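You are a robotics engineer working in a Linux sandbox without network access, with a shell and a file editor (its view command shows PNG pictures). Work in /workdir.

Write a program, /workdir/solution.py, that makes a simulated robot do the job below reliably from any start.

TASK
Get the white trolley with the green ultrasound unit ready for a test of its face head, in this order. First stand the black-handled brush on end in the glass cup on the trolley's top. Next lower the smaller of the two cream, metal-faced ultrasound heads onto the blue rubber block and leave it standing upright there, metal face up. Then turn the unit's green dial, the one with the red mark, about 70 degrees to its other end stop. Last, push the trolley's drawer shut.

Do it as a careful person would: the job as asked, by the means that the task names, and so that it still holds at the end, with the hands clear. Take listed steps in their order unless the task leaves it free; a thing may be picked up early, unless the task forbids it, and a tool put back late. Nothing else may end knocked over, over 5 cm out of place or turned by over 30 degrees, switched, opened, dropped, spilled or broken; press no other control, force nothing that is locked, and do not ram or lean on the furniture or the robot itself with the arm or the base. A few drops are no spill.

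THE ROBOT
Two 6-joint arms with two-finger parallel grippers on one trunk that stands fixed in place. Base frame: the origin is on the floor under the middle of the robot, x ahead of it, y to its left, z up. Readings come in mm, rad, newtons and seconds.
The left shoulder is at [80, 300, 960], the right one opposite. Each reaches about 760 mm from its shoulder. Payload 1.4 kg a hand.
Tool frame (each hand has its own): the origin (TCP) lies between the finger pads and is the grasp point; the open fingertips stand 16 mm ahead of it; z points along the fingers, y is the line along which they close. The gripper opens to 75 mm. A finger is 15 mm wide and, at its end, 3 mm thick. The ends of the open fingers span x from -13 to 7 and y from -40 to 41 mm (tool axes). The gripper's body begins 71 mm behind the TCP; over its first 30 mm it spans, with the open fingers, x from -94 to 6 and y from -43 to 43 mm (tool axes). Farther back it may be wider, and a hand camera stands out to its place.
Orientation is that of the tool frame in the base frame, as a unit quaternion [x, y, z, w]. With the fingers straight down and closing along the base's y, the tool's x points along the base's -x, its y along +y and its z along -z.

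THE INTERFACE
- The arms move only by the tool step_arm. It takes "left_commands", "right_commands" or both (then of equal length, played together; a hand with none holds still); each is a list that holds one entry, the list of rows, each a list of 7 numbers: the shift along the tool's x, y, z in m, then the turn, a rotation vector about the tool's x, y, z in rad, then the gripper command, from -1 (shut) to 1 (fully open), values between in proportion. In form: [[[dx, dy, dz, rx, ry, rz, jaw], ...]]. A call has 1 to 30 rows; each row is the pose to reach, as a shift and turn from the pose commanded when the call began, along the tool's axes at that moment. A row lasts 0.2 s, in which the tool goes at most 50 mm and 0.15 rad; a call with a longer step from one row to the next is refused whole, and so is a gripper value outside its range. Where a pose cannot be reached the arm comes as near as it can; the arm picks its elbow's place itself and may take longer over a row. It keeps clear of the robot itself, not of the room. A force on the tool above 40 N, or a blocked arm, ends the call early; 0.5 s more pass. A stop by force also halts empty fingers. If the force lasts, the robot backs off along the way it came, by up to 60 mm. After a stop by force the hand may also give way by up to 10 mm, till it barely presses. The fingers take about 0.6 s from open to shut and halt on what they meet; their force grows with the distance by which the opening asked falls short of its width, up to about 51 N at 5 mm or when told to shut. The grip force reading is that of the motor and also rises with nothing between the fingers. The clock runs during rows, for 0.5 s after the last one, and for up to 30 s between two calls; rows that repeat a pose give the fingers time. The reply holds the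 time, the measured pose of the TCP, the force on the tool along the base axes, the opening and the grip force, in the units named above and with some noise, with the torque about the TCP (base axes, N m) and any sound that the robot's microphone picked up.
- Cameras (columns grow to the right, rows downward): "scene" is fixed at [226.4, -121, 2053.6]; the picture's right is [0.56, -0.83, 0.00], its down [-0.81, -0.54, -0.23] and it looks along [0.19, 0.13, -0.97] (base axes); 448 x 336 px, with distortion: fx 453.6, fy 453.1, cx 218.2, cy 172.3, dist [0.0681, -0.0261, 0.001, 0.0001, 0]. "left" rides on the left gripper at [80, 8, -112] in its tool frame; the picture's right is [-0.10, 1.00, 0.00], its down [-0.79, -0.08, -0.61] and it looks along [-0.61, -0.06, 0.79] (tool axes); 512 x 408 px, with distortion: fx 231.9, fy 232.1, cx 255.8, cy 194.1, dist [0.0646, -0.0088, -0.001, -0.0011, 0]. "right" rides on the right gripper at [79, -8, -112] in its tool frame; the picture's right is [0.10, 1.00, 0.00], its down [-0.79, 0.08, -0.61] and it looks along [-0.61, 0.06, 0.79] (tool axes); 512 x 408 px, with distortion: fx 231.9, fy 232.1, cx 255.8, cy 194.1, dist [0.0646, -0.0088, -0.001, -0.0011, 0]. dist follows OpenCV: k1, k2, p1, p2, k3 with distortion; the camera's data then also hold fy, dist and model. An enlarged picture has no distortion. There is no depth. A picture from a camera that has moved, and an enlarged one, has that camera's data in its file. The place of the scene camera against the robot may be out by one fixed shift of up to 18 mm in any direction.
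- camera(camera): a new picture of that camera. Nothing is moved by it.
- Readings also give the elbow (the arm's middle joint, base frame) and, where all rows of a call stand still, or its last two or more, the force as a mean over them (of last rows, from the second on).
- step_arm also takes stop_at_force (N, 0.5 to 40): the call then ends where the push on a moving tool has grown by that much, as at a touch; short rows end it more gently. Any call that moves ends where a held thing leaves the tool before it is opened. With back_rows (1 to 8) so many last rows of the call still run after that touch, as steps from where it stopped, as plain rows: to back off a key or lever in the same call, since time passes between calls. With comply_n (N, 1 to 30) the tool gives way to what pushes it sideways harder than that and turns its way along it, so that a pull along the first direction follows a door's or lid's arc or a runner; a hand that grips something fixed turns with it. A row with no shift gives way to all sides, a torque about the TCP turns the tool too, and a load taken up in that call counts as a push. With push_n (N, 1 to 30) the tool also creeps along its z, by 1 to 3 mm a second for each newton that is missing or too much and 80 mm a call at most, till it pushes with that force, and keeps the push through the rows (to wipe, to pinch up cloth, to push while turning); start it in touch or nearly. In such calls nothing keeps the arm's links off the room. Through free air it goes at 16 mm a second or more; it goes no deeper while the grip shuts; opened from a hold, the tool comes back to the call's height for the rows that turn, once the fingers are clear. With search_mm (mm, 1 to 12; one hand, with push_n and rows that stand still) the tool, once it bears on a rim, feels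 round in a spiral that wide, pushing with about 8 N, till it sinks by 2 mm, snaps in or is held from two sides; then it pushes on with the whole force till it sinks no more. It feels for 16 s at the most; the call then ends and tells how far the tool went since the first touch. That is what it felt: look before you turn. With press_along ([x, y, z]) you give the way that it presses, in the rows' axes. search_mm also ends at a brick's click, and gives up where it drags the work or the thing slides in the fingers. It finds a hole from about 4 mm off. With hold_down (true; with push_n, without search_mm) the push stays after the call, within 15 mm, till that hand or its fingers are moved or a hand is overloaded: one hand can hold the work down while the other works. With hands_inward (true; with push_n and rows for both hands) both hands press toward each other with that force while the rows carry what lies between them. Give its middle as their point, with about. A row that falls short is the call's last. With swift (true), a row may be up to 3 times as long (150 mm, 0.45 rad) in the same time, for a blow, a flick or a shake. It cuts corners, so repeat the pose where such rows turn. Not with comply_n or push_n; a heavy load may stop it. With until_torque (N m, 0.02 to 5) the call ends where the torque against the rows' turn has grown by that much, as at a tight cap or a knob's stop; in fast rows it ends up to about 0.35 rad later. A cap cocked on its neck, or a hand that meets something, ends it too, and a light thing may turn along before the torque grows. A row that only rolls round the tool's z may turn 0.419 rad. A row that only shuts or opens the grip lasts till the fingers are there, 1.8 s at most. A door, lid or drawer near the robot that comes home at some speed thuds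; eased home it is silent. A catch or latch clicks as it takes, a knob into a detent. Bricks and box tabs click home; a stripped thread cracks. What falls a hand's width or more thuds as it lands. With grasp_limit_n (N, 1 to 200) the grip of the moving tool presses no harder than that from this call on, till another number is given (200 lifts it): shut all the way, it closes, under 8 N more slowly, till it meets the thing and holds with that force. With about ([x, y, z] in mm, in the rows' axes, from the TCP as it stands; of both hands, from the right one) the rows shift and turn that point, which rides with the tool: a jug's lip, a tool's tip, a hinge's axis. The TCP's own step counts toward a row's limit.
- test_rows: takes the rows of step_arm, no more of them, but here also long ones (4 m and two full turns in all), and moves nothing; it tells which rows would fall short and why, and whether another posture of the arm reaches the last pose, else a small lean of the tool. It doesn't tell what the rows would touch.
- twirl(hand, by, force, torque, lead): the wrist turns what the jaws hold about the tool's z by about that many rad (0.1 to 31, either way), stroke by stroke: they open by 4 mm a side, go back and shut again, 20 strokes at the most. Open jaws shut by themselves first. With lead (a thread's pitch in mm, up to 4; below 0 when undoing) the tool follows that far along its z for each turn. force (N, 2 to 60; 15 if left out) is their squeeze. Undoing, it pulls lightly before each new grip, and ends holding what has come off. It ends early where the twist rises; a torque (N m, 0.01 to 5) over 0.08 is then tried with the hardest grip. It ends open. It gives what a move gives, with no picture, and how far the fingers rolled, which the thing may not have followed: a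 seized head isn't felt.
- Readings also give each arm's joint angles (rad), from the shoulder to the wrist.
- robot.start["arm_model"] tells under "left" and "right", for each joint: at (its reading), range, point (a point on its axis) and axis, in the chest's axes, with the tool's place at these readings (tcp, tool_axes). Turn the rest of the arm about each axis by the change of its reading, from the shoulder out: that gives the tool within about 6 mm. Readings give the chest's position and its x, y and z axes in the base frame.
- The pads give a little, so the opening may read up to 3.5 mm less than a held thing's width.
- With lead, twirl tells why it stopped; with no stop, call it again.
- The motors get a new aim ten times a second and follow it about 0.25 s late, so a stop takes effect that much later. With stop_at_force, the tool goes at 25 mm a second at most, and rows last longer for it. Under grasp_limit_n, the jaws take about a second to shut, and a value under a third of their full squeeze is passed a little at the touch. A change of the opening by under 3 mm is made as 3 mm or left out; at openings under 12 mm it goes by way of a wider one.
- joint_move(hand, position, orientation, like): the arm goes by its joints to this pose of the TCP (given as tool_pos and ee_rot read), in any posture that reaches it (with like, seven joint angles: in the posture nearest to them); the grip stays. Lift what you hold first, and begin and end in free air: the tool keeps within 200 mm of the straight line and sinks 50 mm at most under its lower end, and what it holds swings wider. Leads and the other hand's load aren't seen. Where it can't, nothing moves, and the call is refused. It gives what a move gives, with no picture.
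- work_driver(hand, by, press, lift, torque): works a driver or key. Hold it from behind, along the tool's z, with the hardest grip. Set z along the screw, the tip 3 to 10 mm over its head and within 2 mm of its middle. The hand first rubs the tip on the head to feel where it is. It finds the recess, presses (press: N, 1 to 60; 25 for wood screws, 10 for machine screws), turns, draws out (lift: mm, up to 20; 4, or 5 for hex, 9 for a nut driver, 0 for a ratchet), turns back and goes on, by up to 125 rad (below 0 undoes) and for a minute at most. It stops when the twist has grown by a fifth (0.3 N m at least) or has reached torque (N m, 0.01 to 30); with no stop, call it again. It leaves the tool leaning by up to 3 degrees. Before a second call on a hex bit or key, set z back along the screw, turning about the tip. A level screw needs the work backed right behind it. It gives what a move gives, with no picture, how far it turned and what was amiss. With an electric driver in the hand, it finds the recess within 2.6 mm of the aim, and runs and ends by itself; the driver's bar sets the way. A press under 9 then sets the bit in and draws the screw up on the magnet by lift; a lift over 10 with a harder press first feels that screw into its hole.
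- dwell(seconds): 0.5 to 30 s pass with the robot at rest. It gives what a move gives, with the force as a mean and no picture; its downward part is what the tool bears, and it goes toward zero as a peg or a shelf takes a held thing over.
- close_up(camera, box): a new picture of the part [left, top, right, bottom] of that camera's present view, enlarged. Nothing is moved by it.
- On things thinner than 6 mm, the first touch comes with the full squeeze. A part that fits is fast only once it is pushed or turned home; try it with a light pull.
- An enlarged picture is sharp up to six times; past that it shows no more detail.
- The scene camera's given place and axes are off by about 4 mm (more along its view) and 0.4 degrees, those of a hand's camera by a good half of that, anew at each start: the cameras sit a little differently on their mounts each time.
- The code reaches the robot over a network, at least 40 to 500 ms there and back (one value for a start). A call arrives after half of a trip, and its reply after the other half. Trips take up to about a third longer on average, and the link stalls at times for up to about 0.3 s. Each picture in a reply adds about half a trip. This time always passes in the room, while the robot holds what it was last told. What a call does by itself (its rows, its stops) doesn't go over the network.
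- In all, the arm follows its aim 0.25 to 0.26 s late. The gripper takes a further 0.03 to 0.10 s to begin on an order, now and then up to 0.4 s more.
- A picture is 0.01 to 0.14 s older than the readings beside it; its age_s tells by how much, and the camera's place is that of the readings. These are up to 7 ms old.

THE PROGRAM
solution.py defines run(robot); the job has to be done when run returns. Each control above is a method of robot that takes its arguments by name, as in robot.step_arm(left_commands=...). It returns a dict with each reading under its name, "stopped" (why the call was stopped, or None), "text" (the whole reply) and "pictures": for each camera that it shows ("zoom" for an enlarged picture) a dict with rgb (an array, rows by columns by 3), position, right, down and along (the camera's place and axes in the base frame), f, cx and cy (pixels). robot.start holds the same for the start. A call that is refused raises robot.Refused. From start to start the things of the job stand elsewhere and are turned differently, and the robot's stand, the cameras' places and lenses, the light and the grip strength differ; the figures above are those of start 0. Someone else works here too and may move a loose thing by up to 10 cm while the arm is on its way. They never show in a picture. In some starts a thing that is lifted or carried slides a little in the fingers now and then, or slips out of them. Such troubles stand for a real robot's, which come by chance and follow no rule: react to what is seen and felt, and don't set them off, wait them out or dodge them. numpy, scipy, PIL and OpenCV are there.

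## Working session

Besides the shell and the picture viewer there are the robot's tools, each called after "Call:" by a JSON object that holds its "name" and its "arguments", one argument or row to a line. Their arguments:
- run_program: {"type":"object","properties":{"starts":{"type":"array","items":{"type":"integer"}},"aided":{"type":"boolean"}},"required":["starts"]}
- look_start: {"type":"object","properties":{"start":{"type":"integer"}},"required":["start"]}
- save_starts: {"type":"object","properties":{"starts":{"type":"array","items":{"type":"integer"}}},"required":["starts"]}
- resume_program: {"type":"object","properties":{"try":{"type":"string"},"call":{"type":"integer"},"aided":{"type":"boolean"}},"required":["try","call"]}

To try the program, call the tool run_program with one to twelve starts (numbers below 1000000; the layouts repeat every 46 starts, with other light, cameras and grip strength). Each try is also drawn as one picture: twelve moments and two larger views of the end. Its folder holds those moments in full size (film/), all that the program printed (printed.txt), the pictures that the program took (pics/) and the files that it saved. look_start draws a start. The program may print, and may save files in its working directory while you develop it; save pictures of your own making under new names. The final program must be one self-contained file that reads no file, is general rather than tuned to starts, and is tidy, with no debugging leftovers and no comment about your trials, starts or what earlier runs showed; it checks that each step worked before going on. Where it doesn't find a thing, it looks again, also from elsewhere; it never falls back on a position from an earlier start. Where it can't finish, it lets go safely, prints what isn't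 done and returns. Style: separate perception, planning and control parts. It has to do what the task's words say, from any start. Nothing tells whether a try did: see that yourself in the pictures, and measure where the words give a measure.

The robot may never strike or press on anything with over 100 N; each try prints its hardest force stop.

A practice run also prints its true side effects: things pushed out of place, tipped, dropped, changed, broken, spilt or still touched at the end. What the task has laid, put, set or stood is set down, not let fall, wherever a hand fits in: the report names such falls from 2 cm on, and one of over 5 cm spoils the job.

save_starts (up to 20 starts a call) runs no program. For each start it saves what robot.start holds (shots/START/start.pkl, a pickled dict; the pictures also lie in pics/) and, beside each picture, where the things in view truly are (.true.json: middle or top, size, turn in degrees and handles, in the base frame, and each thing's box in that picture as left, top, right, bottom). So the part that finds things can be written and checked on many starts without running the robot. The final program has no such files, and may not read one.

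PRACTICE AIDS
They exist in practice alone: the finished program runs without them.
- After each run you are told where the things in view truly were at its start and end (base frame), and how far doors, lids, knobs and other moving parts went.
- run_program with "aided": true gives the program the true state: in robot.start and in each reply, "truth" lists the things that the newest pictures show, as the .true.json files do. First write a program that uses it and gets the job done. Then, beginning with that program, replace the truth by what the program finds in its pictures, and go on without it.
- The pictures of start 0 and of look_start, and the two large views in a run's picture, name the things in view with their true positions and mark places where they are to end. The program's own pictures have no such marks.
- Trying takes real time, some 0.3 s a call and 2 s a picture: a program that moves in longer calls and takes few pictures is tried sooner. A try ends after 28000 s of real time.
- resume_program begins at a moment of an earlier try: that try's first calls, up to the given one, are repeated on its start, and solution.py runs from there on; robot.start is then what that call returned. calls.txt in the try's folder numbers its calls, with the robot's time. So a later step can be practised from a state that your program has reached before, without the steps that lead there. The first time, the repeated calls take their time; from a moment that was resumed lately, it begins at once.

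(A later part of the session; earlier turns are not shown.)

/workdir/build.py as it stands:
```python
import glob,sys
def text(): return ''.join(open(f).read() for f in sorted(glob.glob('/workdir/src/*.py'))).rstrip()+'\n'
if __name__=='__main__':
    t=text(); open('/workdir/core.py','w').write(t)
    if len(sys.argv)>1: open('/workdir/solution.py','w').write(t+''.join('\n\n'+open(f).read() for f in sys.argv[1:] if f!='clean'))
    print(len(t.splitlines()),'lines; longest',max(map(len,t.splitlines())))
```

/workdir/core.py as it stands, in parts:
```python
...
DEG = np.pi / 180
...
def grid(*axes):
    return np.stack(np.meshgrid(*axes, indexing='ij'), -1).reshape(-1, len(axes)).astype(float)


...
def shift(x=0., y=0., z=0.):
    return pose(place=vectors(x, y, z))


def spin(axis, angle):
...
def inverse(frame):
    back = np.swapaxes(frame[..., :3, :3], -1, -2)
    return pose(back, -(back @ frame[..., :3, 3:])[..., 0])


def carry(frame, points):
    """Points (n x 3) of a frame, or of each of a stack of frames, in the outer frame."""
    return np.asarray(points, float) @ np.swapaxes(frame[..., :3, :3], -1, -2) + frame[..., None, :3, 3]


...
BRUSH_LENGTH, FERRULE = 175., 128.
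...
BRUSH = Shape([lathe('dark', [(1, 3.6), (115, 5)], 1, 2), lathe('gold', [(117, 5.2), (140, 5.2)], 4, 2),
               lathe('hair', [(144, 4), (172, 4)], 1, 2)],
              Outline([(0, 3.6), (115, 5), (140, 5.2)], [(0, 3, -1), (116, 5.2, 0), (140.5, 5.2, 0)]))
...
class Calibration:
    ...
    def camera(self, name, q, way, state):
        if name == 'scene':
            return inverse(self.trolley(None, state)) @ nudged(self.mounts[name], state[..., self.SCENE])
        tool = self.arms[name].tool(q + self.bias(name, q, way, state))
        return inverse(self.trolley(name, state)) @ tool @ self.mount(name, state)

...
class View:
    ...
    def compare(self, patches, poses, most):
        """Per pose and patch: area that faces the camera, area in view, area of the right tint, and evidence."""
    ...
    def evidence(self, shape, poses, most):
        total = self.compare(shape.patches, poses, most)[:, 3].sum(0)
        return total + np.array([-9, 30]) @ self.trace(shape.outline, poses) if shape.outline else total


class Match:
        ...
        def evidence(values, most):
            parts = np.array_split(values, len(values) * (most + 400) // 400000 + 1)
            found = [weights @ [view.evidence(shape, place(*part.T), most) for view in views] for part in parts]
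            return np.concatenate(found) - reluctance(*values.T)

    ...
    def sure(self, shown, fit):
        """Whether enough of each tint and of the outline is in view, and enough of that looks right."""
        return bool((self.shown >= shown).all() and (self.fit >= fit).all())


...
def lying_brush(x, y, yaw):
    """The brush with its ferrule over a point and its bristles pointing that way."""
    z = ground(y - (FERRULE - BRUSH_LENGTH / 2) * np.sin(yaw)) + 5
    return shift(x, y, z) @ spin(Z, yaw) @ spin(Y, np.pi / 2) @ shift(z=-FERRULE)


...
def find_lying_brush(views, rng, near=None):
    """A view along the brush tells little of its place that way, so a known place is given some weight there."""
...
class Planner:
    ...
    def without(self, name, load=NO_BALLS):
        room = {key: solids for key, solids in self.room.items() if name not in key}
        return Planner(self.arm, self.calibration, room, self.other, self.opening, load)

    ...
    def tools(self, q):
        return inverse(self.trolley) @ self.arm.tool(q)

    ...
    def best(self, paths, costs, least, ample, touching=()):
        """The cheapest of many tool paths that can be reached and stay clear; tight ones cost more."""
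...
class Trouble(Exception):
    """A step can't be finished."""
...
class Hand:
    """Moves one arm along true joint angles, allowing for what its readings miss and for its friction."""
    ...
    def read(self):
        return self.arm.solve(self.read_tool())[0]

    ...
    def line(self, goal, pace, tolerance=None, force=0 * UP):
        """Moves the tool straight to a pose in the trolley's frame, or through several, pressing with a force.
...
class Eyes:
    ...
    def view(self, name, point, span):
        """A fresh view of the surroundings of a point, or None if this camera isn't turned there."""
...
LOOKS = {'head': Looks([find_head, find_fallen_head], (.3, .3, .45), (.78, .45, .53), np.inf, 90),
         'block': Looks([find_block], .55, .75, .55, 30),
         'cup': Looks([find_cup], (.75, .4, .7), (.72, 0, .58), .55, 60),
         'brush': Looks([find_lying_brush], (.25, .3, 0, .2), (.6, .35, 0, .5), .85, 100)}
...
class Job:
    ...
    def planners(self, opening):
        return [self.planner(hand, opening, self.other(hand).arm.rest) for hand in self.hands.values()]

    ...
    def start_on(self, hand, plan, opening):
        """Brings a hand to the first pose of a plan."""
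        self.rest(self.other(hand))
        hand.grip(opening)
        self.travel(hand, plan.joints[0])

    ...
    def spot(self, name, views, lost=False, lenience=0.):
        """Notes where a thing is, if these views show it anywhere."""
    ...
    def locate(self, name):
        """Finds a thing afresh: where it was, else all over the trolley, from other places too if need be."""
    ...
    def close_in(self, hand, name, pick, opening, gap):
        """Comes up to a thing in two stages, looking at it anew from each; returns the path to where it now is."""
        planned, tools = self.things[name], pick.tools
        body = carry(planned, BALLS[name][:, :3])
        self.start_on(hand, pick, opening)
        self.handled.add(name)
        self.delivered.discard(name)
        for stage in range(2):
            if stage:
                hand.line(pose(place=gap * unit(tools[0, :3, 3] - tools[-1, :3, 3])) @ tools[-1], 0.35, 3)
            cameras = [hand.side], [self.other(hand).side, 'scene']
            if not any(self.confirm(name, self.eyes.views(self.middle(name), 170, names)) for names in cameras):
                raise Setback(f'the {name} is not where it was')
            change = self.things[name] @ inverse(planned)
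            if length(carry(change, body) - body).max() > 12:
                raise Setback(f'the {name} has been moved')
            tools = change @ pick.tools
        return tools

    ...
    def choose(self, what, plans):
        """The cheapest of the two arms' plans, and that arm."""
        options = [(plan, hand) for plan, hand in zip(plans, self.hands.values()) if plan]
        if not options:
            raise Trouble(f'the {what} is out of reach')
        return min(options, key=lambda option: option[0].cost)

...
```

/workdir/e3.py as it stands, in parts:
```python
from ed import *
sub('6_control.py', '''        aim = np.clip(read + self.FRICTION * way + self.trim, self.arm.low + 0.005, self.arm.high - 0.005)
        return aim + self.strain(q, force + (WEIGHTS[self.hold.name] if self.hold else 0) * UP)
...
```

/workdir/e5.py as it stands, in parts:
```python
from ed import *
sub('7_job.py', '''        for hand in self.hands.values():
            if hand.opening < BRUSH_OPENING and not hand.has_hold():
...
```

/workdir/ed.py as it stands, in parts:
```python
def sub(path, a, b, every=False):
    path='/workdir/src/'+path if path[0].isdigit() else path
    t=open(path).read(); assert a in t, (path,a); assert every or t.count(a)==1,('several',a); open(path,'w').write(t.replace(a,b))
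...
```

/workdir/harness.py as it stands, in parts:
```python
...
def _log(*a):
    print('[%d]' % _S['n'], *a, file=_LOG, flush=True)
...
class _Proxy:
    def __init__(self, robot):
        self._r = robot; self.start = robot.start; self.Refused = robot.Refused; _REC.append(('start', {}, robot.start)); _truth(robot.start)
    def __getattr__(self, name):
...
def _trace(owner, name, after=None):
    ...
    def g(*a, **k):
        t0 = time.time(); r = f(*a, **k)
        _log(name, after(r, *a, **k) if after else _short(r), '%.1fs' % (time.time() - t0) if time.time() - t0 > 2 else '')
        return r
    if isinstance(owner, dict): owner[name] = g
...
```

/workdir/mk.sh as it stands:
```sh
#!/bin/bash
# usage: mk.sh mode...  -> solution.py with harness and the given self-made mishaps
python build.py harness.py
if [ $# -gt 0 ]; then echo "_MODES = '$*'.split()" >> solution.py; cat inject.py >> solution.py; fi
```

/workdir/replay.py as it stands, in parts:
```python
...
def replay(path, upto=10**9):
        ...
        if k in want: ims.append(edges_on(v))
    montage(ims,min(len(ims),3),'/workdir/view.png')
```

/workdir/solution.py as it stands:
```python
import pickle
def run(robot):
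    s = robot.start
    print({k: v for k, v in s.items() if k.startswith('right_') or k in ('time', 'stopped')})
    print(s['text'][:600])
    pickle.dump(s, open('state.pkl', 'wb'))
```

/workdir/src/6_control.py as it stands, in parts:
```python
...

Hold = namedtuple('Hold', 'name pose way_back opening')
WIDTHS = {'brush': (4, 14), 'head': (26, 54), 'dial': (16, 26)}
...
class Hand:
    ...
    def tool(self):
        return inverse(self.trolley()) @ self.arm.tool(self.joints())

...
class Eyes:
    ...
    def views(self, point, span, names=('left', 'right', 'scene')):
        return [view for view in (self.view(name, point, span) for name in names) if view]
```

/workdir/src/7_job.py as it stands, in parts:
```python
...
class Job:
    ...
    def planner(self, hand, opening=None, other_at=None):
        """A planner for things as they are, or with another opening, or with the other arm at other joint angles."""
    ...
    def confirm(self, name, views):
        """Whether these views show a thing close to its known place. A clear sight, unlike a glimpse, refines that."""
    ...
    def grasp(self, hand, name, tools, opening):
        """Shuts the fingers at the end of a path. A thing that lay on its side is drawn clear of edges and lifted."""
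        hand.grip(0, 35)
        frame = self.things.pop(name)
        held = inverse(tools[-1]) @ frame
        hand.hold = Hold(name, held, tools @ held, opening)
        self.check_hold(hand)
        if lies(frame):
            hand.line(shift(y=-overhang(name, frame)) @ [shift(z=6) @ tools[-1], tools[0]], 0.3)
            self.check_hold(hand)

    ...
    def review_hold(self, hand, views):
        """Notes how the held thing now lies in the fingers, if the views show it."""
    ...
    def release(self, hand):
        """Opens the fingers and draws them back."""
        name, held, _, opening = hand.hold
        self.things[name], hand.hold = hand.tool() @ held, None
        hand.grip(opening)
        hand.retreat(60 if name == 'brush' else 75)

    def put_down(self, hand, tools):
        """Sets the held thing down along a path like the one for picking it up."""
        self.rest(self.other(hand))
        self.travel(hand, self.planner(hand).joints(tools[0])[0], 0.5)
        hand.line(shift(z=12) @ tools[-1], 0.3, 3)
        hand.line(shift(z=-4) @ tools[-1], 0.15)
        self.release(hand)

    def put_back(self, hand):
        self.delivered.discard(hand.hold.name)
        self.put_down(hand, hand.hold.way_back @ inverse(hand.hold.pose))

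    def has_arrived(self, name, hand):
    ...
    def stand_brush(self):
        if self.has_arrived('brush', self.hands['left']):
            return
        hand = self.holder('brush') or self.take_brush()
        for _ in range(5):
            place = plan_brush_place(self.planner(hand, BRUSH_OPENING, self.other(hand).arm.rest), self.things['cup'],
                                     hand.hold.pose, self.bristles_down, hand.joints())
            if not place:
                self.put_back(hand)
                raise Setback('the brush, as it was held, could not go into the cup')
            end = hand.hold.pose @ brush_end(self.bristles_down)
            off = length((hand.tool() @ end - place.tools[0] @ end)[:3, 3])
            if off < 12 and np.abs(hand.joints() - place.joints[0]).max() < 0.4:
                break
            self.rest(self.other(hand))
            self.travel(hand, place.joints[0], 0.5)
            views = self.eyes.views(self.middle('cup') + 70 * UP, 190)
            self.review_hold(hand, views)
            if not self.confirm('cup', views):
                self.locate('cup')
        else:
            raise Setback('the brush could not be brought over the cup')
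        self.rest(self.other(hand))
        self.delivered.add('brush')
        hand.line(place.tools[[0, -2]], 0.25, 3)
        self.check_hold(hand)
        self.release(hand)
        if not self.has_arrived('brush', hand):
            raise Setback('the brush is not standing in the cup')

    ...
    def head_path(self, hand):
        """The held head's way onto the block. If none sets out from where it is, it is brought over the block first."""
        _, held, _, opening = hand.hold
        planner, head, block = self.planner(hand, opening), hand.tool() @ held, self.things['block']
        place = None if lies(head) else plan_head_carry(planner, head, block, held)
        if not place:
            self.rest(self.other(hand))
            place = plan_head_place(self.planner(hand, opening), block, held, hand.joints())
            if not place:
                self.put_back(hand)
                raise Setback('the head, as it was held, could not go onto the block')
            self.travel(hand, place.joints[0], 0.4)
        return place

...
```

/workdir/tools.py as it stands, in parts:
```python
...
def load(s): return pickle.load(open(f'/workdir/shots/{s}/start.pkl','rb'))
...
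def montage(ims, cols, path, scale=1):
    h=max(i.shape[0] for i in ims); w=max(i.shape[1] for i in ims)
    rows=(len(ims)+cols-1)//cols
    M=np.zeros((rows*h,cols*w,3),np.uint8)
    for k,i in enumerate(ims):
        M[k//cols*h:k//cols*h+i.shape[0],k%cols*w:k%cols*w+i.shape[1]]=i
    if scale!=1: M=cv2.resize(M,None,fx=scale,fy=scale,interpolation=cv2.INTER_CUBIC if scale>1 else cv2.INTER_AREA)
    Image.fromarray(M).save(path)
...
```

```bash
cd /workdir && grep -n "way_back\|= hand.hold$\|hand.hold\[" src/*.py && python - <<'EOF'
from ed import *
sub('6_control.py', "'name pose way_back opening'", "'name pose opening pick_path first_pose'")
sub('7_job.py', "hand.hold = Hold(name, held, tools @ held, opening)", "hand.hold = Hold(name, held, opening, tools, held)")
sub('7_job.py', "name, held, _, opening = hand.hold\n", "name, held, opening = hand.hold[:3]\n")
sub('7_job.py', "_, held, _, opening = hand.hold\n", "held, opening = hand.hold.pose, hand.hold.opening\n")
sub('7_job.py', '''        self.delivered.discard(hand.hold.name)
        self.put_down(hand, hand.hold.way_back @ inverse(hand.hold.pose))
''', '''        """Returns the held thing to where it was taken, allowing for its shift in the fingers if the arm can."""
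        name, held, opening, path, first = hand.hold
        self.delivered.discard(name)
        adjusted = self.planner(hand, opening).without(name).best(
            (path @ first @ inverse(held))[None], 0, 0, 20, ('board', 'drawer', 'tray', 'block'))
        self.put_down(hand, adjusted.tools if adjusted else path)
''')
sub('7_job.py', '''            self.review_hold(hand, views)
            if not self.confirm('cup', views):''', '''            self.review_hold(hand, views + self.eyes.views(hand.tool()[:3, 3], 150, [hand.side]))
            if not self.confirm('cup', views):''')
EOF
cat >> harness.py <<'EOF'
def _held(r, j, h, v):
    T = h.tool() @ h.hold.pose; mid = carry(T, [(0, 0, 87.5 if h.hold.name == 'brush' else 69)])[0]
    t = _S['truth'].get({'brush': 'mask brush', 'head': 'face ultrasound head'}[h.hold.name])
    return 'n%d est %s err %s' % (len(v), mid, t and mid - t[0])
_trace(Job, 'review_hold', _held)
EOF
./mk.sh
```

```text
src/6_control.py:13:Hold = namedtuple('Hold', 'name pose way_back opening')
src/7_job.py:40:        return planner.holding(*hand.hold[:2]) if hand.hold else planner
src/7_job.py:242:        name, held, _, opening = hand.hold
src/7_job.py:257:        self.put_down(hand, hand.hold.way_back @ inverse(hand.hold.pose))
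src/7_job.py:382:        _, held, _, opening = hand.hold
2175 lines; longest 120
```

View /workdir/runs/035_start2033/film.png

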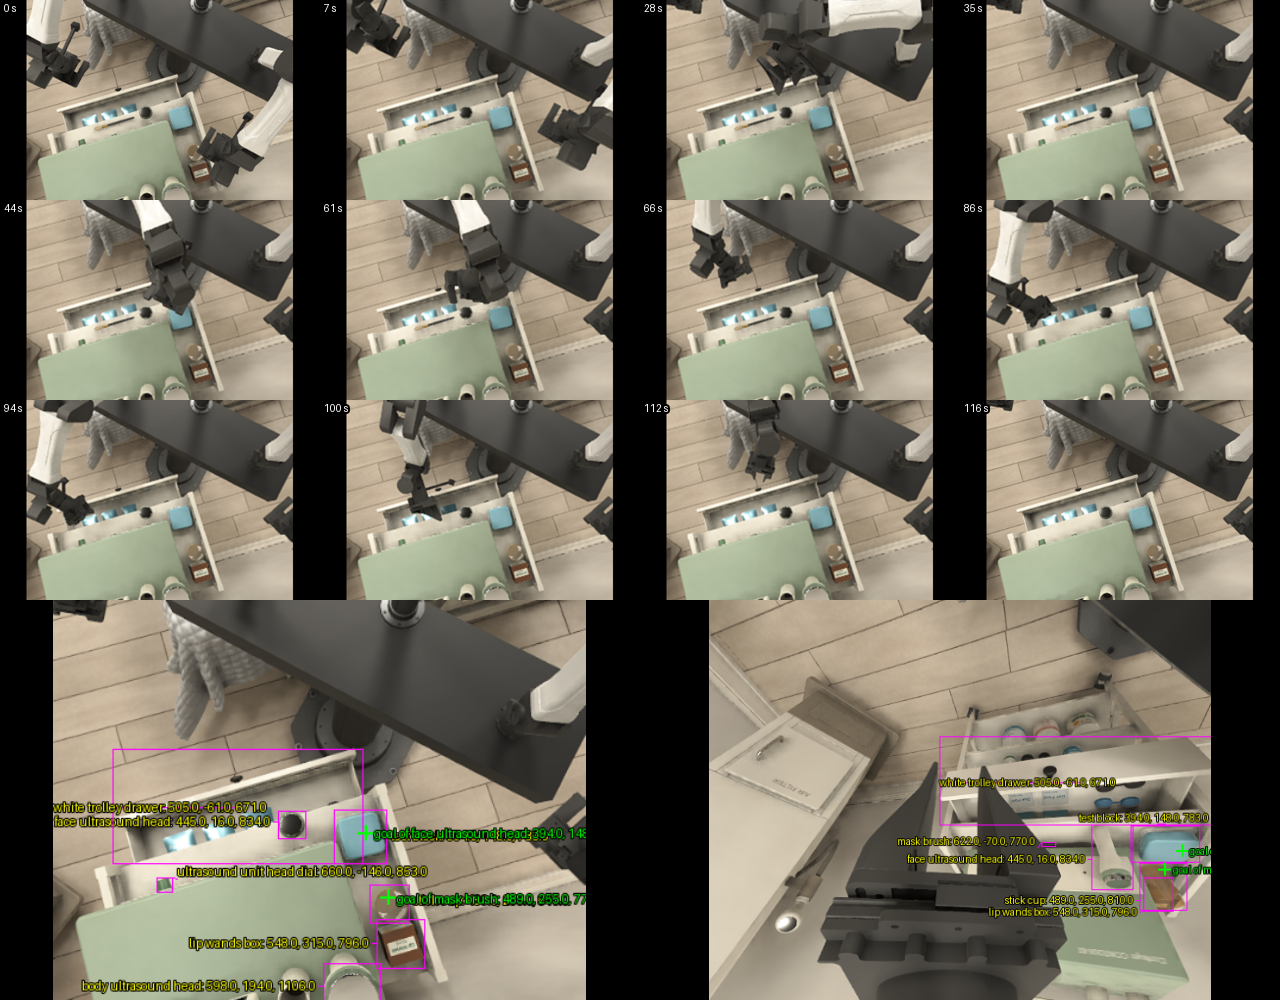

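```bash
cd /workdir && cat > e7.py <<'EOF'
def _stroke(job, along, e, roll0=0, press=3):
    b = job.locate('brush'); spot = carry(b, [(0, 0, along)])[0]
    swing, roll = grid(np.arange(-20, 21, 10) * DEG, (roll0, roll0 + np.pi)).T
    on = shift(spot[0], 58, 779) @ spin(Z, swing) @ spin(X, np.pi + (90 - e) * DEG) @ spin(Z, roll) @ shift(x=1, z=-FINGERTIP)
    paths = np.stack([shift(y=-55, z=45) @ on, shift(y=-15, z=4) @ on, on], 1)
    plans = [p.without('brush').best(paths, swing ** 2 * 30, 1, 10, ('board', 'unit', 'drawer')) for p in job.planners(0)]
    if not any(plans): _log('EXP none', along, e); return
    plan, hand = job.choose('gap', plans)
    def note(w):
        T = hand.tool(); _log('EXP', w, hand.side, 'spot', spot, 'tip', carry(T, [(-1, 0, FINGERTIP)])[0], 'pitch %.1f' % (np.arcsin(-T[2, 2]) / DEG), np.array(hand.readings[hand.side + '_wrist_force']))
    job.start_on(hand, plan, 0); job.eyes.views(spot, 40, [hand.side])
    for k in range(3):
        hand.line(plan.tools[1], .2, 2); hand.line(plan.tools[2], .1, 1)
        hand.line(shift(y=16) @ plan.tools[2], .08); note('in')
        hand.line(shift(y=20, z=-9) @ plan.tools[2], .08, force=-press * UP); note('down')
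        hand.line(shift(y=-12, z=-12) @ plan.tools[2], .08, force=-press * UP); note('out')
        hand.line(shift(y=-20, z=6) @ plan.tools[2], .2)
        t = _S['truth'].get('mask brush')
        if t and t[0][1] < 72: break
    hand.line(plan.tools[0], .2)
def _exp(job):
    for along, e in _TESTS:
        _stroke(job, along, e)
        t = _S['truth'].get('mask brush')
        if t and t[0][1] < 72: break
    raise Trouble('test over')
Job.stand_brush = _exp
EOF
./mk.sh; cat e7.py >> solution.py; echo "_TESTS = [(160, 28), (160, 40)]" >> solution.py
```

```text
2175 lines; longest 120
```

Call:
{"name": "resume_program", "arguments": {
  "try": "035_start2033",
  "call": 56,
  "aided": true
}}

```text
start 2033: the program ran to its end; ended at 116 s after 0 calls; force stops 0; side effects: none; picture: runs/038_start2033/film.png
truly, at the start (base frame, mm): mask brush middle [546.0, -87.0, 770.0], turned -45.0 degrees; stick cup middle [489.0, 255.0, 810.0], turned -130.0 degrees; face ultrasound head middle [445.0, 16.0, 834.0], turned -34.0 degrees; test block middle [394.0, 148.0, 783.0], turned -138.0 degrees; ultrasound unit head dial middle [660.0, -146.0, 853.0], turned to 0.0 degrees (shut 0.0, open 70.0); white trolley drawer middle [505.0, -61.0, 671.0], slid to 100.0 (shut 0.0, open 270.0); lip wands box middle [548.0, 315.0, 796.0], turned -45.0 degrees; eye shield middle [426.0, 103.0, 654.0], turned -49.0 degrees; ultrasound unit start button middle [578.0, -51.0, 857.0], slid to -0.0 (shut 0.0, open 2.0); ultrasound unit cord middle [687.0, 326.0, 763.0]; body ultrasound head middle [598.0, 194.0, 1106.0], turned -135.0 degrees; gel pad sachet middle [556.0, -120.0, 651.0], turned -42.0 degrees; eye shield middle [379.0, 53.0,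 654.0], turned -41.0 degrees; gel pad sachet middle [624.0, -188.0, 651.0], turned -42.0 degrees; gel pad sachet middle [489.0, -53.0, 651.0], turned -46.0 degrees; ultrasound unit middle [672.0, 42.0, 979.0], turned -45.0 degrees
truly, at the end (base frame, mm): mask brush middle [622.0, -70.0, 770.0], turned -44.0 degrees; stick cup middle [489.0, 255.0, 810.0], turned -130.0 degrees; face ultrasound head middle [445.0, 16.0, 834.0], turned -34.0 degrees; test block middle [394.0, 148.0, 783.0], turned -138.0 degrees; ultrasound unit head dial middle [660.0, -146.0, 853.0], turned to 0.0 degrees (shut 0.0, open 70.0); white trolley drawer middle [505.0, -61.0, 671.0], slid to 100.0 (shut 0.0, open 270.0); lip wands box middle [548.0, 315.0, 796.0], turned -45.0 degrees; body ultrasound head middle [598.0, 194.0, 1106.0], turned -135.0 degrees
truly, parts that move: ultrasound unit head dial turns from 0 (shut) to 70 (open) degrees: 0 at the start, 0 to 0 on the way, 0 at the end; white trolley drawer slides from 0 (shut) to 270 (open) mm: 100 at the start, 100 to 100 on the way, 100 at the end; ultrasound unit start button slides from 0 (shut) to 2 (open) mm: -0 at the start, -0 to -0 on the way, -0 at the end
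Traceback (most recent call last):
  File "solution.py", line 2255, in run
    try: _run(_Proxy(robot))
         ~~~~^^^^^^^^^^^^^^^
  File "solution.py", line 2157, in run
    job, failures = Job(robot), (Trouble, Setback, robot.Refused)
                    ~~~^^^^^^^
  File "solution.py", line 1602, in __init__
    self.eyes = Eyes(robot, self.hands, self.screens, self.rng)
                ~~~~^^^^^^^^^^^^^^^^^^^^^^^^^^^^^^^^^^^^^^^^^^^
  File "solution.py", line 1492, in __init__
    self.mounts = {side: inverse(hand.read_tool()) @ given_pose(self.lenses[side]) for side, hand in hands.items()}
                                                                ~~~~~~~~~~~^^^^^^
KeyError: 'left'

calls 0 pics 0 0s
```

```bash
cd /workdir && d=$(ls -d runs/*start2033 | tail -1); grep "EXP\|TRUE mask\|find_lying\|PRINT\|REPLY" $d/log.txt | cut -c1-170; ls $d/pics | grep png | tail -8
```

```text
[0]       TRUE mask brush ((89, 76, 770), 1, 0)
[0] PRINT Traceback (most recent call last):
[0] PRINT calls 0 pics 0 0sls: cannot access 'runs/038_start2033/pics': No such file or directory
```

```bash
cd /workdir && python - <<'EOF'
s=open('harness.py').read()
s=s.replace("        self._r = robot; self.start = robot.start;","        for c in ('left', 'right', 'scene'):\n            if c not in robot.start['pictures']: robot.start['pictures'][c] = robot.camera(camera=c)['pictures'][c]\n        self._r = robot; self.start = robot.start;")
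open('harness.py','w').write(s)
EOF
./mk.sh; cat e7.py >> solution.py; echo "_TESTS = [(160, 28), (160, 40)]" >> solution.py
```

```text
2175 lines; longest 120
```

Call:
{"name": "resume_program", "arguments": {
  "try": "035_start2033",
  "call": 56,
  "aided": true
}}

```text
start 2033: the program ran to its end; ended at 117 s after 4 calls; force stops 0; side effects: none; picture: runs/039_start2033/film.png
truly, at the start (base frame, mm): mask brush middle [546.0, -87.0, 770.0], turned -45.0 degrees; stick cup middle [489.0, 255.0, 810.0], turned -130.0 degrees; face ultrasound head middle [445.0, 16.0, 834.0], turned -34.0 degrees; test block middle [394.0, 148.0, 783.0], turned -138.0 degrees; ultrasound unit head dial middle [660.0, -146.0, 853.0], turned to 0.0 degrees (shut 0.0, open 70.0); white trolley drawer middle [505.0, -61.0, 671.0], slid to 100.0 (shut 0.0, open 270.0); lip wands box middle [548.0, 315.0, 796.0], turned -45.0 degrees; eye shield middle [426.0, 103.0, 654.0], turned -49.0 degrees; ultrasound unit start button middle [578.0, -51.0, 857.0], slid to -0.0 (shut 0.0, open 2.0); ultrasound unit cord middle [687.0, 326.0, 763.0]; body ultrasound head middle [598.0, 194.0, 1106.0], turned -135.0 degrees; gel pad sachet middle [556.0, -120.0, 651.0], turned -42.0 degrees; eye shield middle [379.0, 53.0, 654.0], turned -41.0 degrees; gel pad sachet middle [624.0, -188.0, 651.0], turned -42.0 degrees; gel pad sachet middle [489.0, -53.0, 651.0], turned -46.0 degrees; ultrasound unit middle [672.0, 42.0, 979.0], turned -45.0 degrees
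truly, at the end (base frame, mm): mask brush middle [622.0, -70.0, 770.0], turned -44.0 degrees; stick cup middle [489.0, 255.0, 810.0], turned -130.0 degrees; face ultrasound head middle [445.0, 16.0, 834.0], turned -34.0 degrees; test block middle [394.0, 148.0, 783.0], turned -138.0 degrees; ultrasound unit head dial middle [660.0, -146.0, 853.0], turned to 0.0 degrees (shut 0.0, open 70.0); white trolley drawer middle [505.0, -61.0, 671.0], slid to 100.0 (shut 0.0, open 270.0); lip wands box middle [548.0, 315.0, 796.0], turned -45.0 degrees; body ultrasound head middle [598.0, 194.0, 1106.0], turned -135.0 degrees
truly, parts that move: ultrasound unit head dial turns from 0 (shut) to 70 (open) degrees: 0 at the start, 0 to 0 on the way, 0 at the end; white trolley drawer slides from 0 (shut) to 270 (open) mm: 100 at the start, 100 to 100 on the way, 100 at the end; ultrasound unit start button slides from 0 (shut) to 2 (open) mm: -0 at the start, -0 to -0 on the way, -0 at the end
Stopped: the left arm was stopped: a pose was out of its reach. Not done: stand the brush in the cup; set the face head on the block; turn the dial; shut the drawer; see that it all still holds
calls 1 pics 0 3s
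```

```bash
cd /workdir && d=$(ls -d runs/*start2033 | tail -1); grep "EXP\|TRUE mask\|find_lying\|PRINT\|REPLY" $d/log.txt | cut -c1-170; ls $d/pics | grep png | tail -8
```

```text
[0]       TRUE mask brush ((89, 76, 770), 1, 0)
[1]    REPLY None None ['left hand out of reach, approached as far as the arm can: row 3 (row 3: joint 4 at its end (1 is at the shoulder); short by 22.0 mm and 0.0 rad)'
[1] PRINT Stopped: the left arm was stopped: a pose was out of its reach. Not done: stand the brush in the cup; set the face head on the block; turn the dial; shut the dr
[1] PRINT calls 1 pics 0 3s
073_left.png
074_right.png
075_scene.png
```

```bash
cd /workdir && python - <<'EOF'
s=open('harness.py').read()
s=s.replace("    t0 = time.time()\n    try: _run","    t0 = time.time()\n    if robot.start['time'] > 0: Hand.rise = lambda h: None\n    try: _run")
open('harness.py','w').write(s)
EOF
./mk.sh; cat e7.py >> solution.py; echo "_TESTS = [(160, 28), (160, 40)]" >> solution.py
```

```text
2175 lines; longest 120
```

Call:
{"name": "resume_program", "arguments": {
  "try": "035_start2033",
  "call": 56,
  "aided": true
}}

```text
start 2033: the program ran to its end; ended at 343 s after 102 calls; force stops 0; side effects: none; picture: runs/040_start2033/film.png
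truly, at the start (base frame, mm): mask brush middle [546.0, -87.0, 770.0], turned -45.0 degrees; stick cup middle [489.0, 255.0, 810.0], turned -130.0 degrees; face ultrasound head middle [445.0, 16.0, 834.0], turned -34.0 degrees; test block middle [394.0, 148.0, 783.0], turned -138.0 degrees; ultrasound unit head dial middle [660.0, -146.0, 853.0], turned to 0.0 degrees (shut 0.0, open 70.0); white trolley drawer middle [505.0, -61.0, 671.0], slid to 100.0 (shut 0.0, open 270.0); lip wands box middle [548.0, 315.0, 796.0], turned -45.0 degrees; eye shield middle [426.0, 103.0, 654.0], turned -49.0 degrees; ultrasound unit start button middle [578.0, -51.0, 857.0], slid to -0.0 (shut 0.0, open 2.0); ultrasound unit cord middle [687.0, 326.0, 763.0]; body ultrasound head middle [598.0, 194.0, 1106.0], turned -135.0 degrees; gel pad sachet middle [556.0, -120.0, 651.0], turned -42.0 degrees; eye shield middle [379.0, 53.0, 654.0], turned -41.0 degrees; gel pad sachet middle [624.0, -188.0, 651.0], turned -42.0 degrees; gel pad sachet middle [489.0, -53.0, 651.0], turned -46.0 degrees; ultrasound unit middle [672.0, 42.0, 979.0], turned -45.0 degrees
truly, at the end (base frame, mm): mask brush middle [623.0, -68.0, 770.0], turned -43.0 degrees; stick cup middle [489.0, 255.0, 810.0], turned -130.0 degrees; face ultrasound head middle [445.0, 16.0, 834.0], turned -34.0 degrees; test block middle [394.0, 148.0, 783.0], turned -138.0 degrees; ultrasound unit head dial middle [660.0, -146.0, 853.0], turned to 0.0 degrees (shut 0.0, open 70.0); white trolley drawer middle [505.0, -61.0, 671.0], slid to 100.0 (shut 0.0, open 270.0); lip wands box middle [548.0, 315.0, 796.0], turned -45.0 degrees; body ultrasound head middle [598.0, 194.0, 1106.0], turned -135.0 degrees
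truly, parts that move: ultrasound unit head dial turns from 0 (shut) to 70 (open) degrees: 0 at the start, 0 to 0 on the way, 0 at the end; white trolley drawer slides from 0 (shut) to 270 (open) mm: 100 at the start, 100 to 100 on the way, 100 at the end; ultrasound unit start button slides from 0 (shut) to 2 (open) mm: -0 at the start, -0 to -0 on the way, -0 at the end; ultrasound unit power button slides from 0 (shut) to 2 (open) mm: -0 at the start, -0 to -0 on the way, -0 at the end
Stopped: test over. Not done: stand the brush in the cup; set the face head on the block; turn the dial; shut the drawer; see that it all still holds
calls 99 pics 29 351s
```

```bash
cd /workdir && d=$(ls -d runs/*start2033 | tail -1); grep "EXP\|TRUE mask\|find_lying\|PRINT\|REPLY" $d/log.txt | cut -c1-170; ls $d/pics | grep png | tail -8
```

```text
[0]       TRUE mask brush ((89, 76, 770), 1, 0)
[18] find_lying_brush Match(v[127.35, 75.56, 0.13] z770 s[96 65 39 38] f[47 63  0 63] e1277) 3.8s
[21] find_lying_brush Match(v[-161.26, 300.31, 0.08] z770 s[99 89  0 55] f[21 19  0 65] e478) 
[25] find_lying_brush Match(v[126.29, 77.47, 0.1] z770 s[99 99 99 24] f[89 88 15 69] e770) 2.6s
[34] find_lying_brush Match(v[127.81, 73.95, 3.17] z770 s[99 75  0 66] f[64 82  0 64] e846) 2.0s
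[45] EXP in right spot [ 95.8  72.9 770. ] tip [ 97.1  70.  778.1] pitch 28.4 [-5.4 -2.9  1.3]
[46]       TRUE mask brush ((89, 78, 770), 1, 0)
[46] EXP down right spot [ 95.8  72.9 770. ] tip [ 97.   71.9 765.6] pitch 29.5 [-6.1 -2.2  6. ]
[47] EXP out right spot [ 95.8  72.9 770. ] tip [ 94.3  48.4 765.6] pitch 27.9 [ 5.2  1.8 -0.9]
[55] EXP in right spot [ 95.8  72.9 770. ] tip [ 96.3  71.7 776.5] pitch 28.3 [-5.2 -2.6  2.1]
[56] EXP down right spot [ 95.8  72.9 770. ] tip [ 96.1  71.9 765.3] pitch 29.4 [-5.5 -2.7  6.3]
[57] EXP out right spot [ 95.8  72.9 770. ] tip [ 92.6  49.5 765.8] pitch 27.4 [ 4.9  2.5 -0.3]
[64] EXP in right spot [ 95.8  72.9 770. ] tip [ 96.8  71.4 776.7] pitch 28.6 [-6.  -2.3  1.7]
[65]       TRUE mask brush ((88, 78, 770), 2, 0)
[65] EXP down right spot [ 95.8  72.9 770. ] tip [ 96.4  73.1 765.4] pitch 29.4 [-6.2 -3.3  5.8]
[66] EXP out right spot [ 95.8  72.9 770. ] tip [ 93.9  48.9 765.4] pitch 27.6 [4.6 1.5 0. ]
[71] find_lying_brush Match(v[128.73, 80.72, 0.03] z770 s[76 63  1 36] f[99 93  0 81] e2076) 
[80] EXP in right spot [160.7  81.8 770. ] tip [161.3  69.5 774.6] pitch 41.1 [-2.1 -1.7  1. ]
[81] EXP down right spot [160.7  81.8 770. ] tip [161.1  70.9 764.9] pitch 42.1 [-5.5 -1.8  5.7]
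[82] EXP out right spot [160.7  81.8 770. ] tip [158.1  51.7 765. ] pitch 39.0 [ 7.2  1.5 -1.1]
[86] EXP in right spot [160.7  81.8 770. ] tip [160.7  69.4 774.3] pitch 40.7 [-7.8 -2.8  0.8]
[87] EXP down right spot [160.7  81.8 770. ] tip [160.9  71.3 765.2] pitch 41.9 [-5.4 -1.6  4.7]
[88] EXP out right spot [160.7  81.8 770. ] tip [158.3  51.9 764.7] pitch 38.9 [6.2 2.5 0.6]
[92] EXP in right spot [160.7  81.8 770. ] tip [160.9  69.3 774.9] pitch 40.9 [-7.7 -1.9  1.5]
[93] EXP down right spot [160.7  81.8 770. ] tip [161.2  70.1 765.1] pitch 42.0 [-8.6 -2.1  5.8]
[94] EXP out right spot [160.7  81.8 770. ] tip [158.9  53.9 765. ] pitch 39.1 [6.  2.7 0. ]
[96] PRINT Stopped: test over. Not done: stand the brush in the cup; set the face head on the block; turn the dial; shut the drawer; see that it all still holds
[99] PRINT calls 99 pics 29 351s
115_zoom.png
118_zoom.png
119_zoom.png
155_zoom.png
156_zoom.png
157_zoom.png
161_zoom.png
162_zoom.png
```

```bash
cd /workdir && python - <<'EOF'
from PIL import Image
ims=[Image.open(f'/workdir/runs/040_start2033/pics/{n}_zoom.png').convert('RGB') for n in ('155','161','162')]
W=sum(i.size[0] for i in ims); H=max(i.size[1] for i in ims)
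o=Image.new('RGB',(W,H)); x=0
for i in ims: o.paste(i,(x,0)); x+=i.size[0]
o.thumbnail((1536,1500)); o.save('/tmp/v.png')
EOF
```

```text
(no output)
```

View /tmp/v.png

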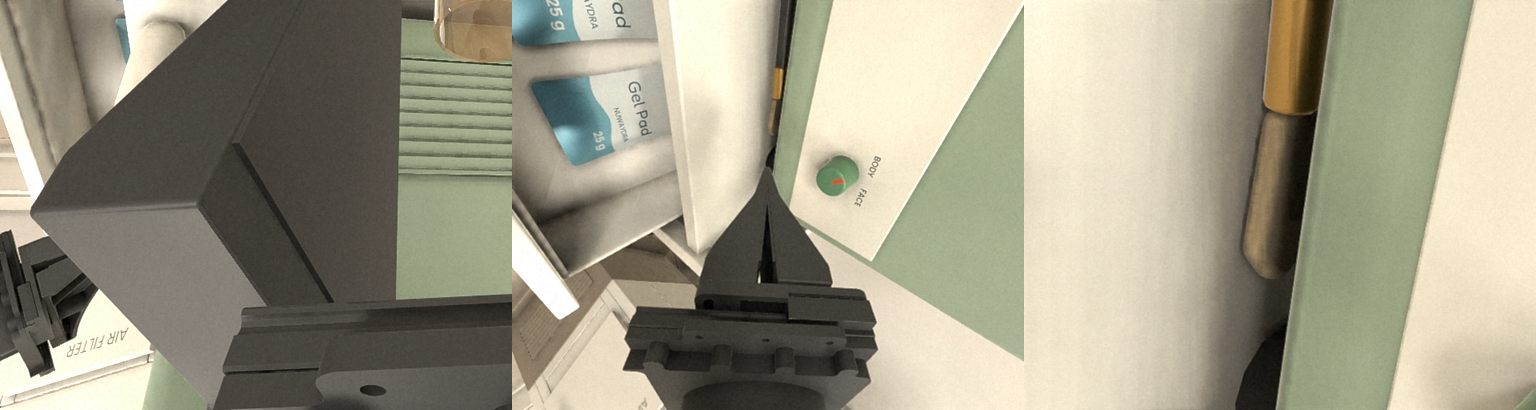

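```bash
cd /workdir && python - <<'EOF'
s=open('e7.py').read()
s=s.replace("b = job.locate('brush'); spot","t = _S['truth']['mask brush']; b = lying_brush(t[0][0], t[0][1], t[1] * DEG) @ shift(z=FERRULE - 87.5); spot")
s=s.replace("range(3)","range(2)").replace("shift(y=16) @","shift(y=19, z=-1) @").replace("shift(y=20, z=-9)","shift(y=24, z=-9)")
open('e7.py','w').write(s)
EOF
./mk.sh; cat e7.py >> solution.py; echo "_TESTS = [(164, 24), (164, 32), (4, 24)]" >> solution.py
```

```text
2175 lines; longest 120
```

Call:
{"name": "resume_program", "arguments": {
  "try": "035_start2033",
  "call": 56,
  "aided": true
}}

```text
start 2033: the program ran to its end; ended at 230 s after 50 calls; force stops 0; side effects: none; picture: runs/041_start2033/film.png
truly, at the start (base frame, mm): mask brush middle [546.0, -87.0, 770.0], turned -45.0 degrees; stick cup middle [489.0, 255.0, 810.0], turned -130.0 degrees; face ultrasound head middle [445.0, 16.0, 834.0], turned -34.0 degrees; test block middle [394.0, 148.0, 783.0], turned -138.0 degrees; ultrasound unit head dial middle [660.0, -146.0, 853.0], turned to 0.0 degrees (shut 0.0, open 70.0); white trolley drawer middle [505.0, -61.0, 671.0], slid to 100.0 (shut 0.0, open 270.0); lip wands box middle [548.0, 315.0, 796.0], turned -45.0 degrees; eye shield middle [426.0, 103.0, 654.0], turned -49.0 degrees; ultrasound unit start button middle [578.0, -51.0, 857.0], slid to -0.0 (shut 0.0, open 2.0); ultrasound unit cord middle [687.0, 326.0, 763.0]; body ultrasound head middle [598.0, 194.0, 1106.0], turned -135.0 degrees; gel pad sachet middle [556.0, -120.0, 651.0], turned -42.0 degrees; eye shield middle [379.0, 53.0, 654.0], turned -41.0 degrees; gel pad sachet middle [624.0, -188.0, 651.0], turned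 -42.0 degrees; gel pad sachet middle [489.0, -53.0, 651.0], turned -46.0 degrees; ultrasound unit middle [672.0, 42.0, 979.0], turned -45.0 degrees
truly, at the end (base frame, mm): mask brush middle [614.0, -78.0, 772.0], turned -42.0 degrees; stick cup middle [489.0, 255.0, 810.0], turned -130.0 degrees; face ultrasound head middle [445.0, 16.0, 834.0], turned -34.0 degrees; test block middle [394.0, 148.0, 783.0], turned -138.0 degrees; ultrasound unit head dial middle [660.0, -146.0, 853.0], turned to 0.0 degrees (shut 0.0, open 70.0); white trolley drawer middle [505.0, -61.0, 671.0], slid to 100.0 (shut 0.0, open 270.0); lip wands box middle [548.0, 315.0, 796.0], turned -45.0 degrees; body ultrasound head middle [598.0, 194.0, 1106.0], turned -135.0 degrees
truly, parts that move: ultrasound unit head dial turns from 0 (shut) to 70 (open) degrees: 0 at the start, 0 to 0 on the way, 0 at the end; white trolley drawer slides from 0 (shut) to 270 (open) mm: 100 at the start, 100 to 100 on the way, 100 at the end; ultrasound unit start button slides from 0 (shut) to 2 (open) mm: -0 at the start, -0 to -0 on the way, -0 at the end; ultrasound unit power button slides from 0 (shut) to 2 (open) mm: -0 at the start, -0 to -0 on the way, -0 at the end
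Stopped: test over. Not done: stand the brush in the cup; set the face head on the block; turn the dial; shut the drawer; see that it all still holds
calls 47 pics 21 187s
```

```bash
cd /workdir && d=$(ls -d runs/*start2033 | tail -1); grep "EXP\|TRUE mask\|PRINT\|REPLY" $d/log.txt | cut -c1-170
```

```text
[0]       TRUE mask brush ((89, 76, 770), 1, 0)
[40] EXP in right spot [165.5  77.3 770. ] tip [165.6  75.4 775.6] pitch 24.5 [-6.1 -1.6  1.2]
[41]       TRUE mask brush ((89, 76, 774), 1, 4)
[41] EXP down right spot [165.5  77.3 770. ] tip [167.2  78.7 771.6] pitch 23.9 [-9.4 -3.2  6.4]
[42]       TRUE mask brush ((89, 65, 772), 3, 90)
[42] EXP out right spot [165.5  77.3 770. ] tip [162.9  51.5 765.9] pitch 23.6 [ 6.5  2.  -1.2]
[44] PRINT Stopped: test over. Not done: stand the brush in the cup; set the face head on the block; turn the dial; shut the drawer; see that it all still holds
[47] PRINT calls 47 pics 21 187s
```

```bash
cd /workdir && sed -n 1,/'^class Match'/p src/4_things.py; sed -n '/^def lying_brush/,/^def find_held/p' src/4_things.py
```

```text
# ======================================================================================================================
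# Perception: the things, found by matching coloured shapes
# ======================================================================================================================

def ramp(value, none, full):
    return np.clip((value - none) / (full - none), 0, 1)


class View:
    """A picture whose camera pose is known, read as how well each pixel fits each named tint."""

    def __init__(self, picture, camera, white=None):
        picture.pose, self.picture, self.eye = camera, picture, camera[:3, 3]
        self.rays = picture.rays(np.dstack(np.meshgrid(*[np.arange(n) for n in picture.size])), camera)
        entry = ray_entry(self.eye, self.rays, SOLIDS)
        solid, depth = entry.argmin(-1), entry.min(-1)
        shown = depth < picture.cover
        self.depth = np.minimum(picture.cover, depth).astype(np.float32)
        self.before_unit = (shown & (solid == 0)).astype(np.float32)
        pale = picture.colour[shown & (solid >= 1) & (solid <= 4)]
        if white is None or len(pale) > 2000:
            pale = pale if len(pale) > 100 else picture.colour.reshape(-1, 3)
            white = np.median(pale[pale[:, 0] >= np.percentile(pale[:, 0], 60)], 0)
        self.white, self.tints = white, {}

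    def behind(self, boxes):
        """The same view, with what lies behind these boxes left out."""
        view = copy.copy(self)
        if len(boxes):
            view.depth = np.minimum(self.depth, ray_entry(self.eye, self.rays, boxes).min(-1)).astype(np.float32)
        return view

    def tint(self, name):
        if name not in self.tints:
            light, green, blue = np.moveaxis(self.picture.colour - self.white, 2, 0)
            tinged = ramp(green, .025, .06)
            self.tints[name] = {
                'plain': lambda: (1 - tinged) * ramp(np.abs(blue + .02), .2, .1) * ramp(light, -1.2, -.8),
                'sage': lambda: tinged * ramp(np.abs(blue), .2, .1),
                'blue': lambda: ramp(blue, .12, .26),
                'amber': lambda: ramp(blue, -.1, -.2) * ramp(green, -.035, -.01) * ramp(light, -.2, -.4),
                'clear': lambda: 1 - self.tint('amber'),
                'gold': lambda: ramp(blue, -.15, -.32) * ramp(green, .025, .055),
                'hair': lambda: ramp(blue, -.06, -.14) * ramp(light, -.8, -.5),
                'dark': lambda: ramp(self.hollows(light), .15, .55) * (1 - tinged) * ramp(blue, -.45, -.25),
                'black': lambda: ramp(light, -.5, -1.),
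                'pale': lambda: 1 - self.tint('black'),
                'red': lambda: ramp(blue, -.15, -.4) * ramp(green, .12, .04)}[name]().astype(np.float32)
        return self.tints[name]

    def hollows(self, light):
        """How much darker each pixel is than its surroundings, for things up to a finger wide."""
        near = np.percentile(self.depth[self.depth > 0], 10)
        size = int(np.clip(26 * self.picture.f / near, 7, 90)) | 1
        return cv2.morphologyEx(light, cv2.MORPH_BLACKHAT, np.ones((size, size), np.uint8))

    def compare(self, patches, poses, most):
        """Per pose and patch: area that faces the camera, area in view, area of the right tint, and evidence."""
        eyes, sums = carry(inverse(poses), [self.eye]), []
        for name, points, normals, area in patches:
            stride = max(round(sum(len(patch[1]) for patch in patches) / most), 1)
            points, normals = points[::stride], normals[::stride]
            pixels, depth = self.picture.project(points, inverse(poses) @ self.picture.pose)
            front = np.maximum((normals * unit(eyes - points)).sum(-1), 0) * area * stride
            shown = front * (sample(self.depth, pixels, False) > depth - 6) * (depth > 20)
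            right = shown * sample(self.tint(name), pixels)
            telling = float(name != 'clear')
            if name in ('sage', 'plain'):
                before_unit = sample(self.before_unit, pixels)
                telling = 1 - before_unit if name == 'sage' else before_unit
            sums.append([front.sum(-1), shown.sum(-1), right.sum(-1), (right * (1 + telling) - shown).sum(-1)])
        return np.array(sums)

    def trace(self, outline, poses):
        """Per pose: the length of the outline in view, and how much of it has an edge of the picture along it."""
        points, tangents, lengths = outline.seen_from(carry(inverse(poses), [self.eye]))
        cameras = inverse(poses) @ self.picture.pose
        pixels, depth = self.picture.project(points, cameras)
        across = unit(self.picture.project(points + tangents, cameras)[0] - pixels)[..., ::-1] * (1, -1)
        for side in (-3.5, 3.5):
            lengths = lengths * (sample(self.depth, pixels + side * across, False) > depth - 8) * (depth > 20)
        sharp = 0
        for gap in (1, 3):
            inner, outer = (sample(self.picture.colour, pixels + side * across) for side in (-gap, gap))
            step = length((inner - outer) * np.float32([1, 3, 1.5]))
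            sharp = sharp + step / (step + 0.12) / 2
        return np.array([lengths.sum(-1), (lengths * sharp).sum(-1)])

    def evidence(self, shape, poses, most):
        total = self.compare(shape.patches, poses, most)[:, 3].sum(0)
        return total + np.array([-9, 30]) @ self.trace(shape.outline, poses) if shape.outline else total


class Match:
def lying_brush(x, y, yaw):
    """The brush with its ferrule over a point and its bristles pointing that way."""
    z = ground(y - (FERRULE - BRUSH_LENGTH / 2) * np.sin(yaw)) + 5
    return shift(x, y, z) @ spin(Z, yaw) @ spin(Y, np.pi / 2) @ shift(z=-FERRULE)


def gold_rays(view):
    """Rays from the camera to the largest golden patches."""
    _, _, stats, middles = cv2.connectedComponentsWithStats((view.tint('gold') > .5).astype(np.uint8))
    largest = 1 + np.argsort(-stats[1:, cv2.CC_STAT_AREA])[:8]
    return view.picture.rays(middles[largest], view.picture.pose)


def find_lying_brush(views, rng, near=None):
    """A view along the brush tells little of its place that way, so a known place is given some weight there."""
    def reluctance(*values):
        return 0 if near is None else 3 * ((lying_brush(*values) - near)[..., :3, 3] @ near[:3, Z]) ** 2

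    spots = [view.eye + ray * (z + 5 - view.eye[Z]) / ray[Z]
             for view in views for ray in gold_rays(view) if ray[Z] < 0 for z in (TOP, TRAY)]
    spots = [(x, y) for x, y, z in spots if abs(x) < 320 and -320 < y < (BOARD[3] if z > TOP else 25)]
    spots.append((0, 0) if near is None else carry(near, [FERRULE * UP])[0, :2])
    candidates = np.array([(*spot, yaw * DEG) for spot in spots for yaw in range(0, 360, 2)])
    return Match(views, BRUSH, lying_brush, candidates, (3, 3, 2 * DEG), rng, near, reluctance)


def find_held(views, shape, tool, held, rng):
```

```bash
cd /workdir && cat > t70.py <<'EOF'
from replay import *
import pickle
out=[]
for run,upto in (('040_start2033',80),('041_start2033',40)):
    rec=pickle.load(open(f'runs/{run}/rec.pkl','rb'))
    for k,name,v,eyes in replay('runs/'+run,upto):
        y,yaw=(76,1) if k<46 else (78,2)
        b=lying_brush(89,y,yaw*DEG)@shift(z=FERRULE-87.5)
        if name!='scene': out.append((run,k,name,v,b))
pickle.dump(out,open('under.pkl','wb'))
print(len(out))
EOF
timeout 550 python t70.py
```

```text
36
```

```bash
cd /workdir && cat > t71.py <<'EOF'
from replay import *
import pickle
np.set_printoptions(precision=1,suppress=True)
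D=pickle.load(open('under.pkl','rb')); rng=np.random.default_rng(0); ims=[]
for run,k,name,v,b in D:
    s=v.compare(BRUSH.patches,b[None],5000)[...,0]
    if s[1,1]/(s[1,0]+1e-6)<.2: continue
    m=find_lying_brush([v],rng)
    rev=b@shift(z=128)@spin(X,np.pi)@shift(z=-128)
    print(run[:3],k,name,v.eye.round(),'true',(s[:,1]/s[:,0]*100).astype(int),(s[:,2]/(s[:,1]+1e-6)*100).astype(int),'e%.0f rev%.0f'%(v.evidence(BRUSH,b[None],5000)[0],v.evidence(BRUSH,rev[None],5000)[0]),'| found',m.values,(m.shown*100).astype(int),(m.fit*100).astype(int),int(m.score),m.sure(*LOOKS['brush'][1:3]))
    im=v.picture.rgb.copy(); cv2.putText(im,f'{run[:3]} {k}',(5,20),0,.7,(255,0,0),2); ims.append(im)
montage(ims[:12],4,'/workdir/view.png')
EOF
python t71.py
```

```text
040 14 right [-225. -192. 1049.] true [23 21  5] [98 47 50] e174 rev-16 | found [-266.4  357.     1.5] [99 99 99 49] [40 23 32 62] 495 False
040 18 right [ -88. -328. 1050.] true [71 57 57] [96 73  1] e1272 rev453 | found [129.2  78.2   0.2] [92 47 18 33] [50 86  0 73] 483 False
040 20 right [ -88. -328. 1050.] true [71 57 57] [97 71  0] e1265 rev452 | found [127.3  77.8   0.2] [94 50 15 34] [46 84  0 72] 490 False
040 24 right [-135. -213.  880.] true [100 100 100] [97 86 26] e1948 rev906 | found [126.1  77.4   0.1] [99 99 99 24] [85 88 14 69] 1050 True
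040 30 right [  86. -375.  896.] true [ 34  62 100] [93 86 33] e926 rev743 | found [129.8  78.3   0.1] [34 66 99 16] [59 92 29 67] 473 False
040 33 right [  86. -375.  896.] true [ 33  84 100] [94 91 31] e2358 rev2569 | found [128.2  74.    3.2] [99 77  0 66] [61 82  0 64] 1322 True
040 37 right [  13. -115.  879.] true [85 78 50] [99 89 33] e3486 rev1303 | found [129.8  77.9   0. ] [84 74 43 35] [99 95 31 81] 2595 True
040 38 right [  13. -115.  879.] true [46 77  0] [95 88  0] e1917 rev936 | found [129.7  78.4   6.3] [44 71  2 23] [98 99 51 74] 1565 True
040 70 right [  13. -115.  875.] true [83 64  1] [98 84  0] e3187 rev800 | found [128.6  80.7   0. ] [76 63  1 36] [99 92  0 81] 2515 True
040 74 right [  79. -102.  900.] true [18 36 28] [97 68 27] e1385 rev888 | found [129.3  79.4   3. ] [43 40  5 23] [94 73  0 69] 1204 True
040 75 right [  79. -102.  900.] true [ 0 31 26] [ 0 74 61] e398 rev754 | found [129.7  81.2   3. ] [31 24  0 21] [59 94  0 60] 715 False
041 18 right [ -87. -325. 1056.] true [65 56 57] [97 80  4] e1255 rev467 | found [127.5  76.9   0.1] [93 53 24 36] [50 83  0 73] 559 False
041 20 right [ -87. -325. 1056.] true [65 56 57] [97 76  4] e1226 rev421 | found [128.5  76.3   0. ] [80 58 48 24] [90 74  2 81] 583 True
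041 24 right [-134. -212.  880.] true [100 100 100] [98 85 23] e1995 rev923 | found [126.6  77.    0.1] [99 99 99 25] [85 87 12 68] 1077 True
041 30 right [  86. -376.  895.] true [ 34  69 100] [88 78 20] e774 rev640 | found [  65.8 -147.4   -0. ] [99 99 99 78] [58  1  0 70] 1369 False
041 34 right [  83. -119.  871.] true [32 86 94] [96 91 34] e2195 rev2324 | found [128.2  78.7   3.2] [63 79 94 34] [72 99  0 74] 1951 True
041 35 right [  83. -119.  871.] true [ 0 57 93] [ 0 92 51] e751 rev1099 | found [129.5  78.1   3. ] [64 47  0 32] [41 96  0 60] 1067 False
```

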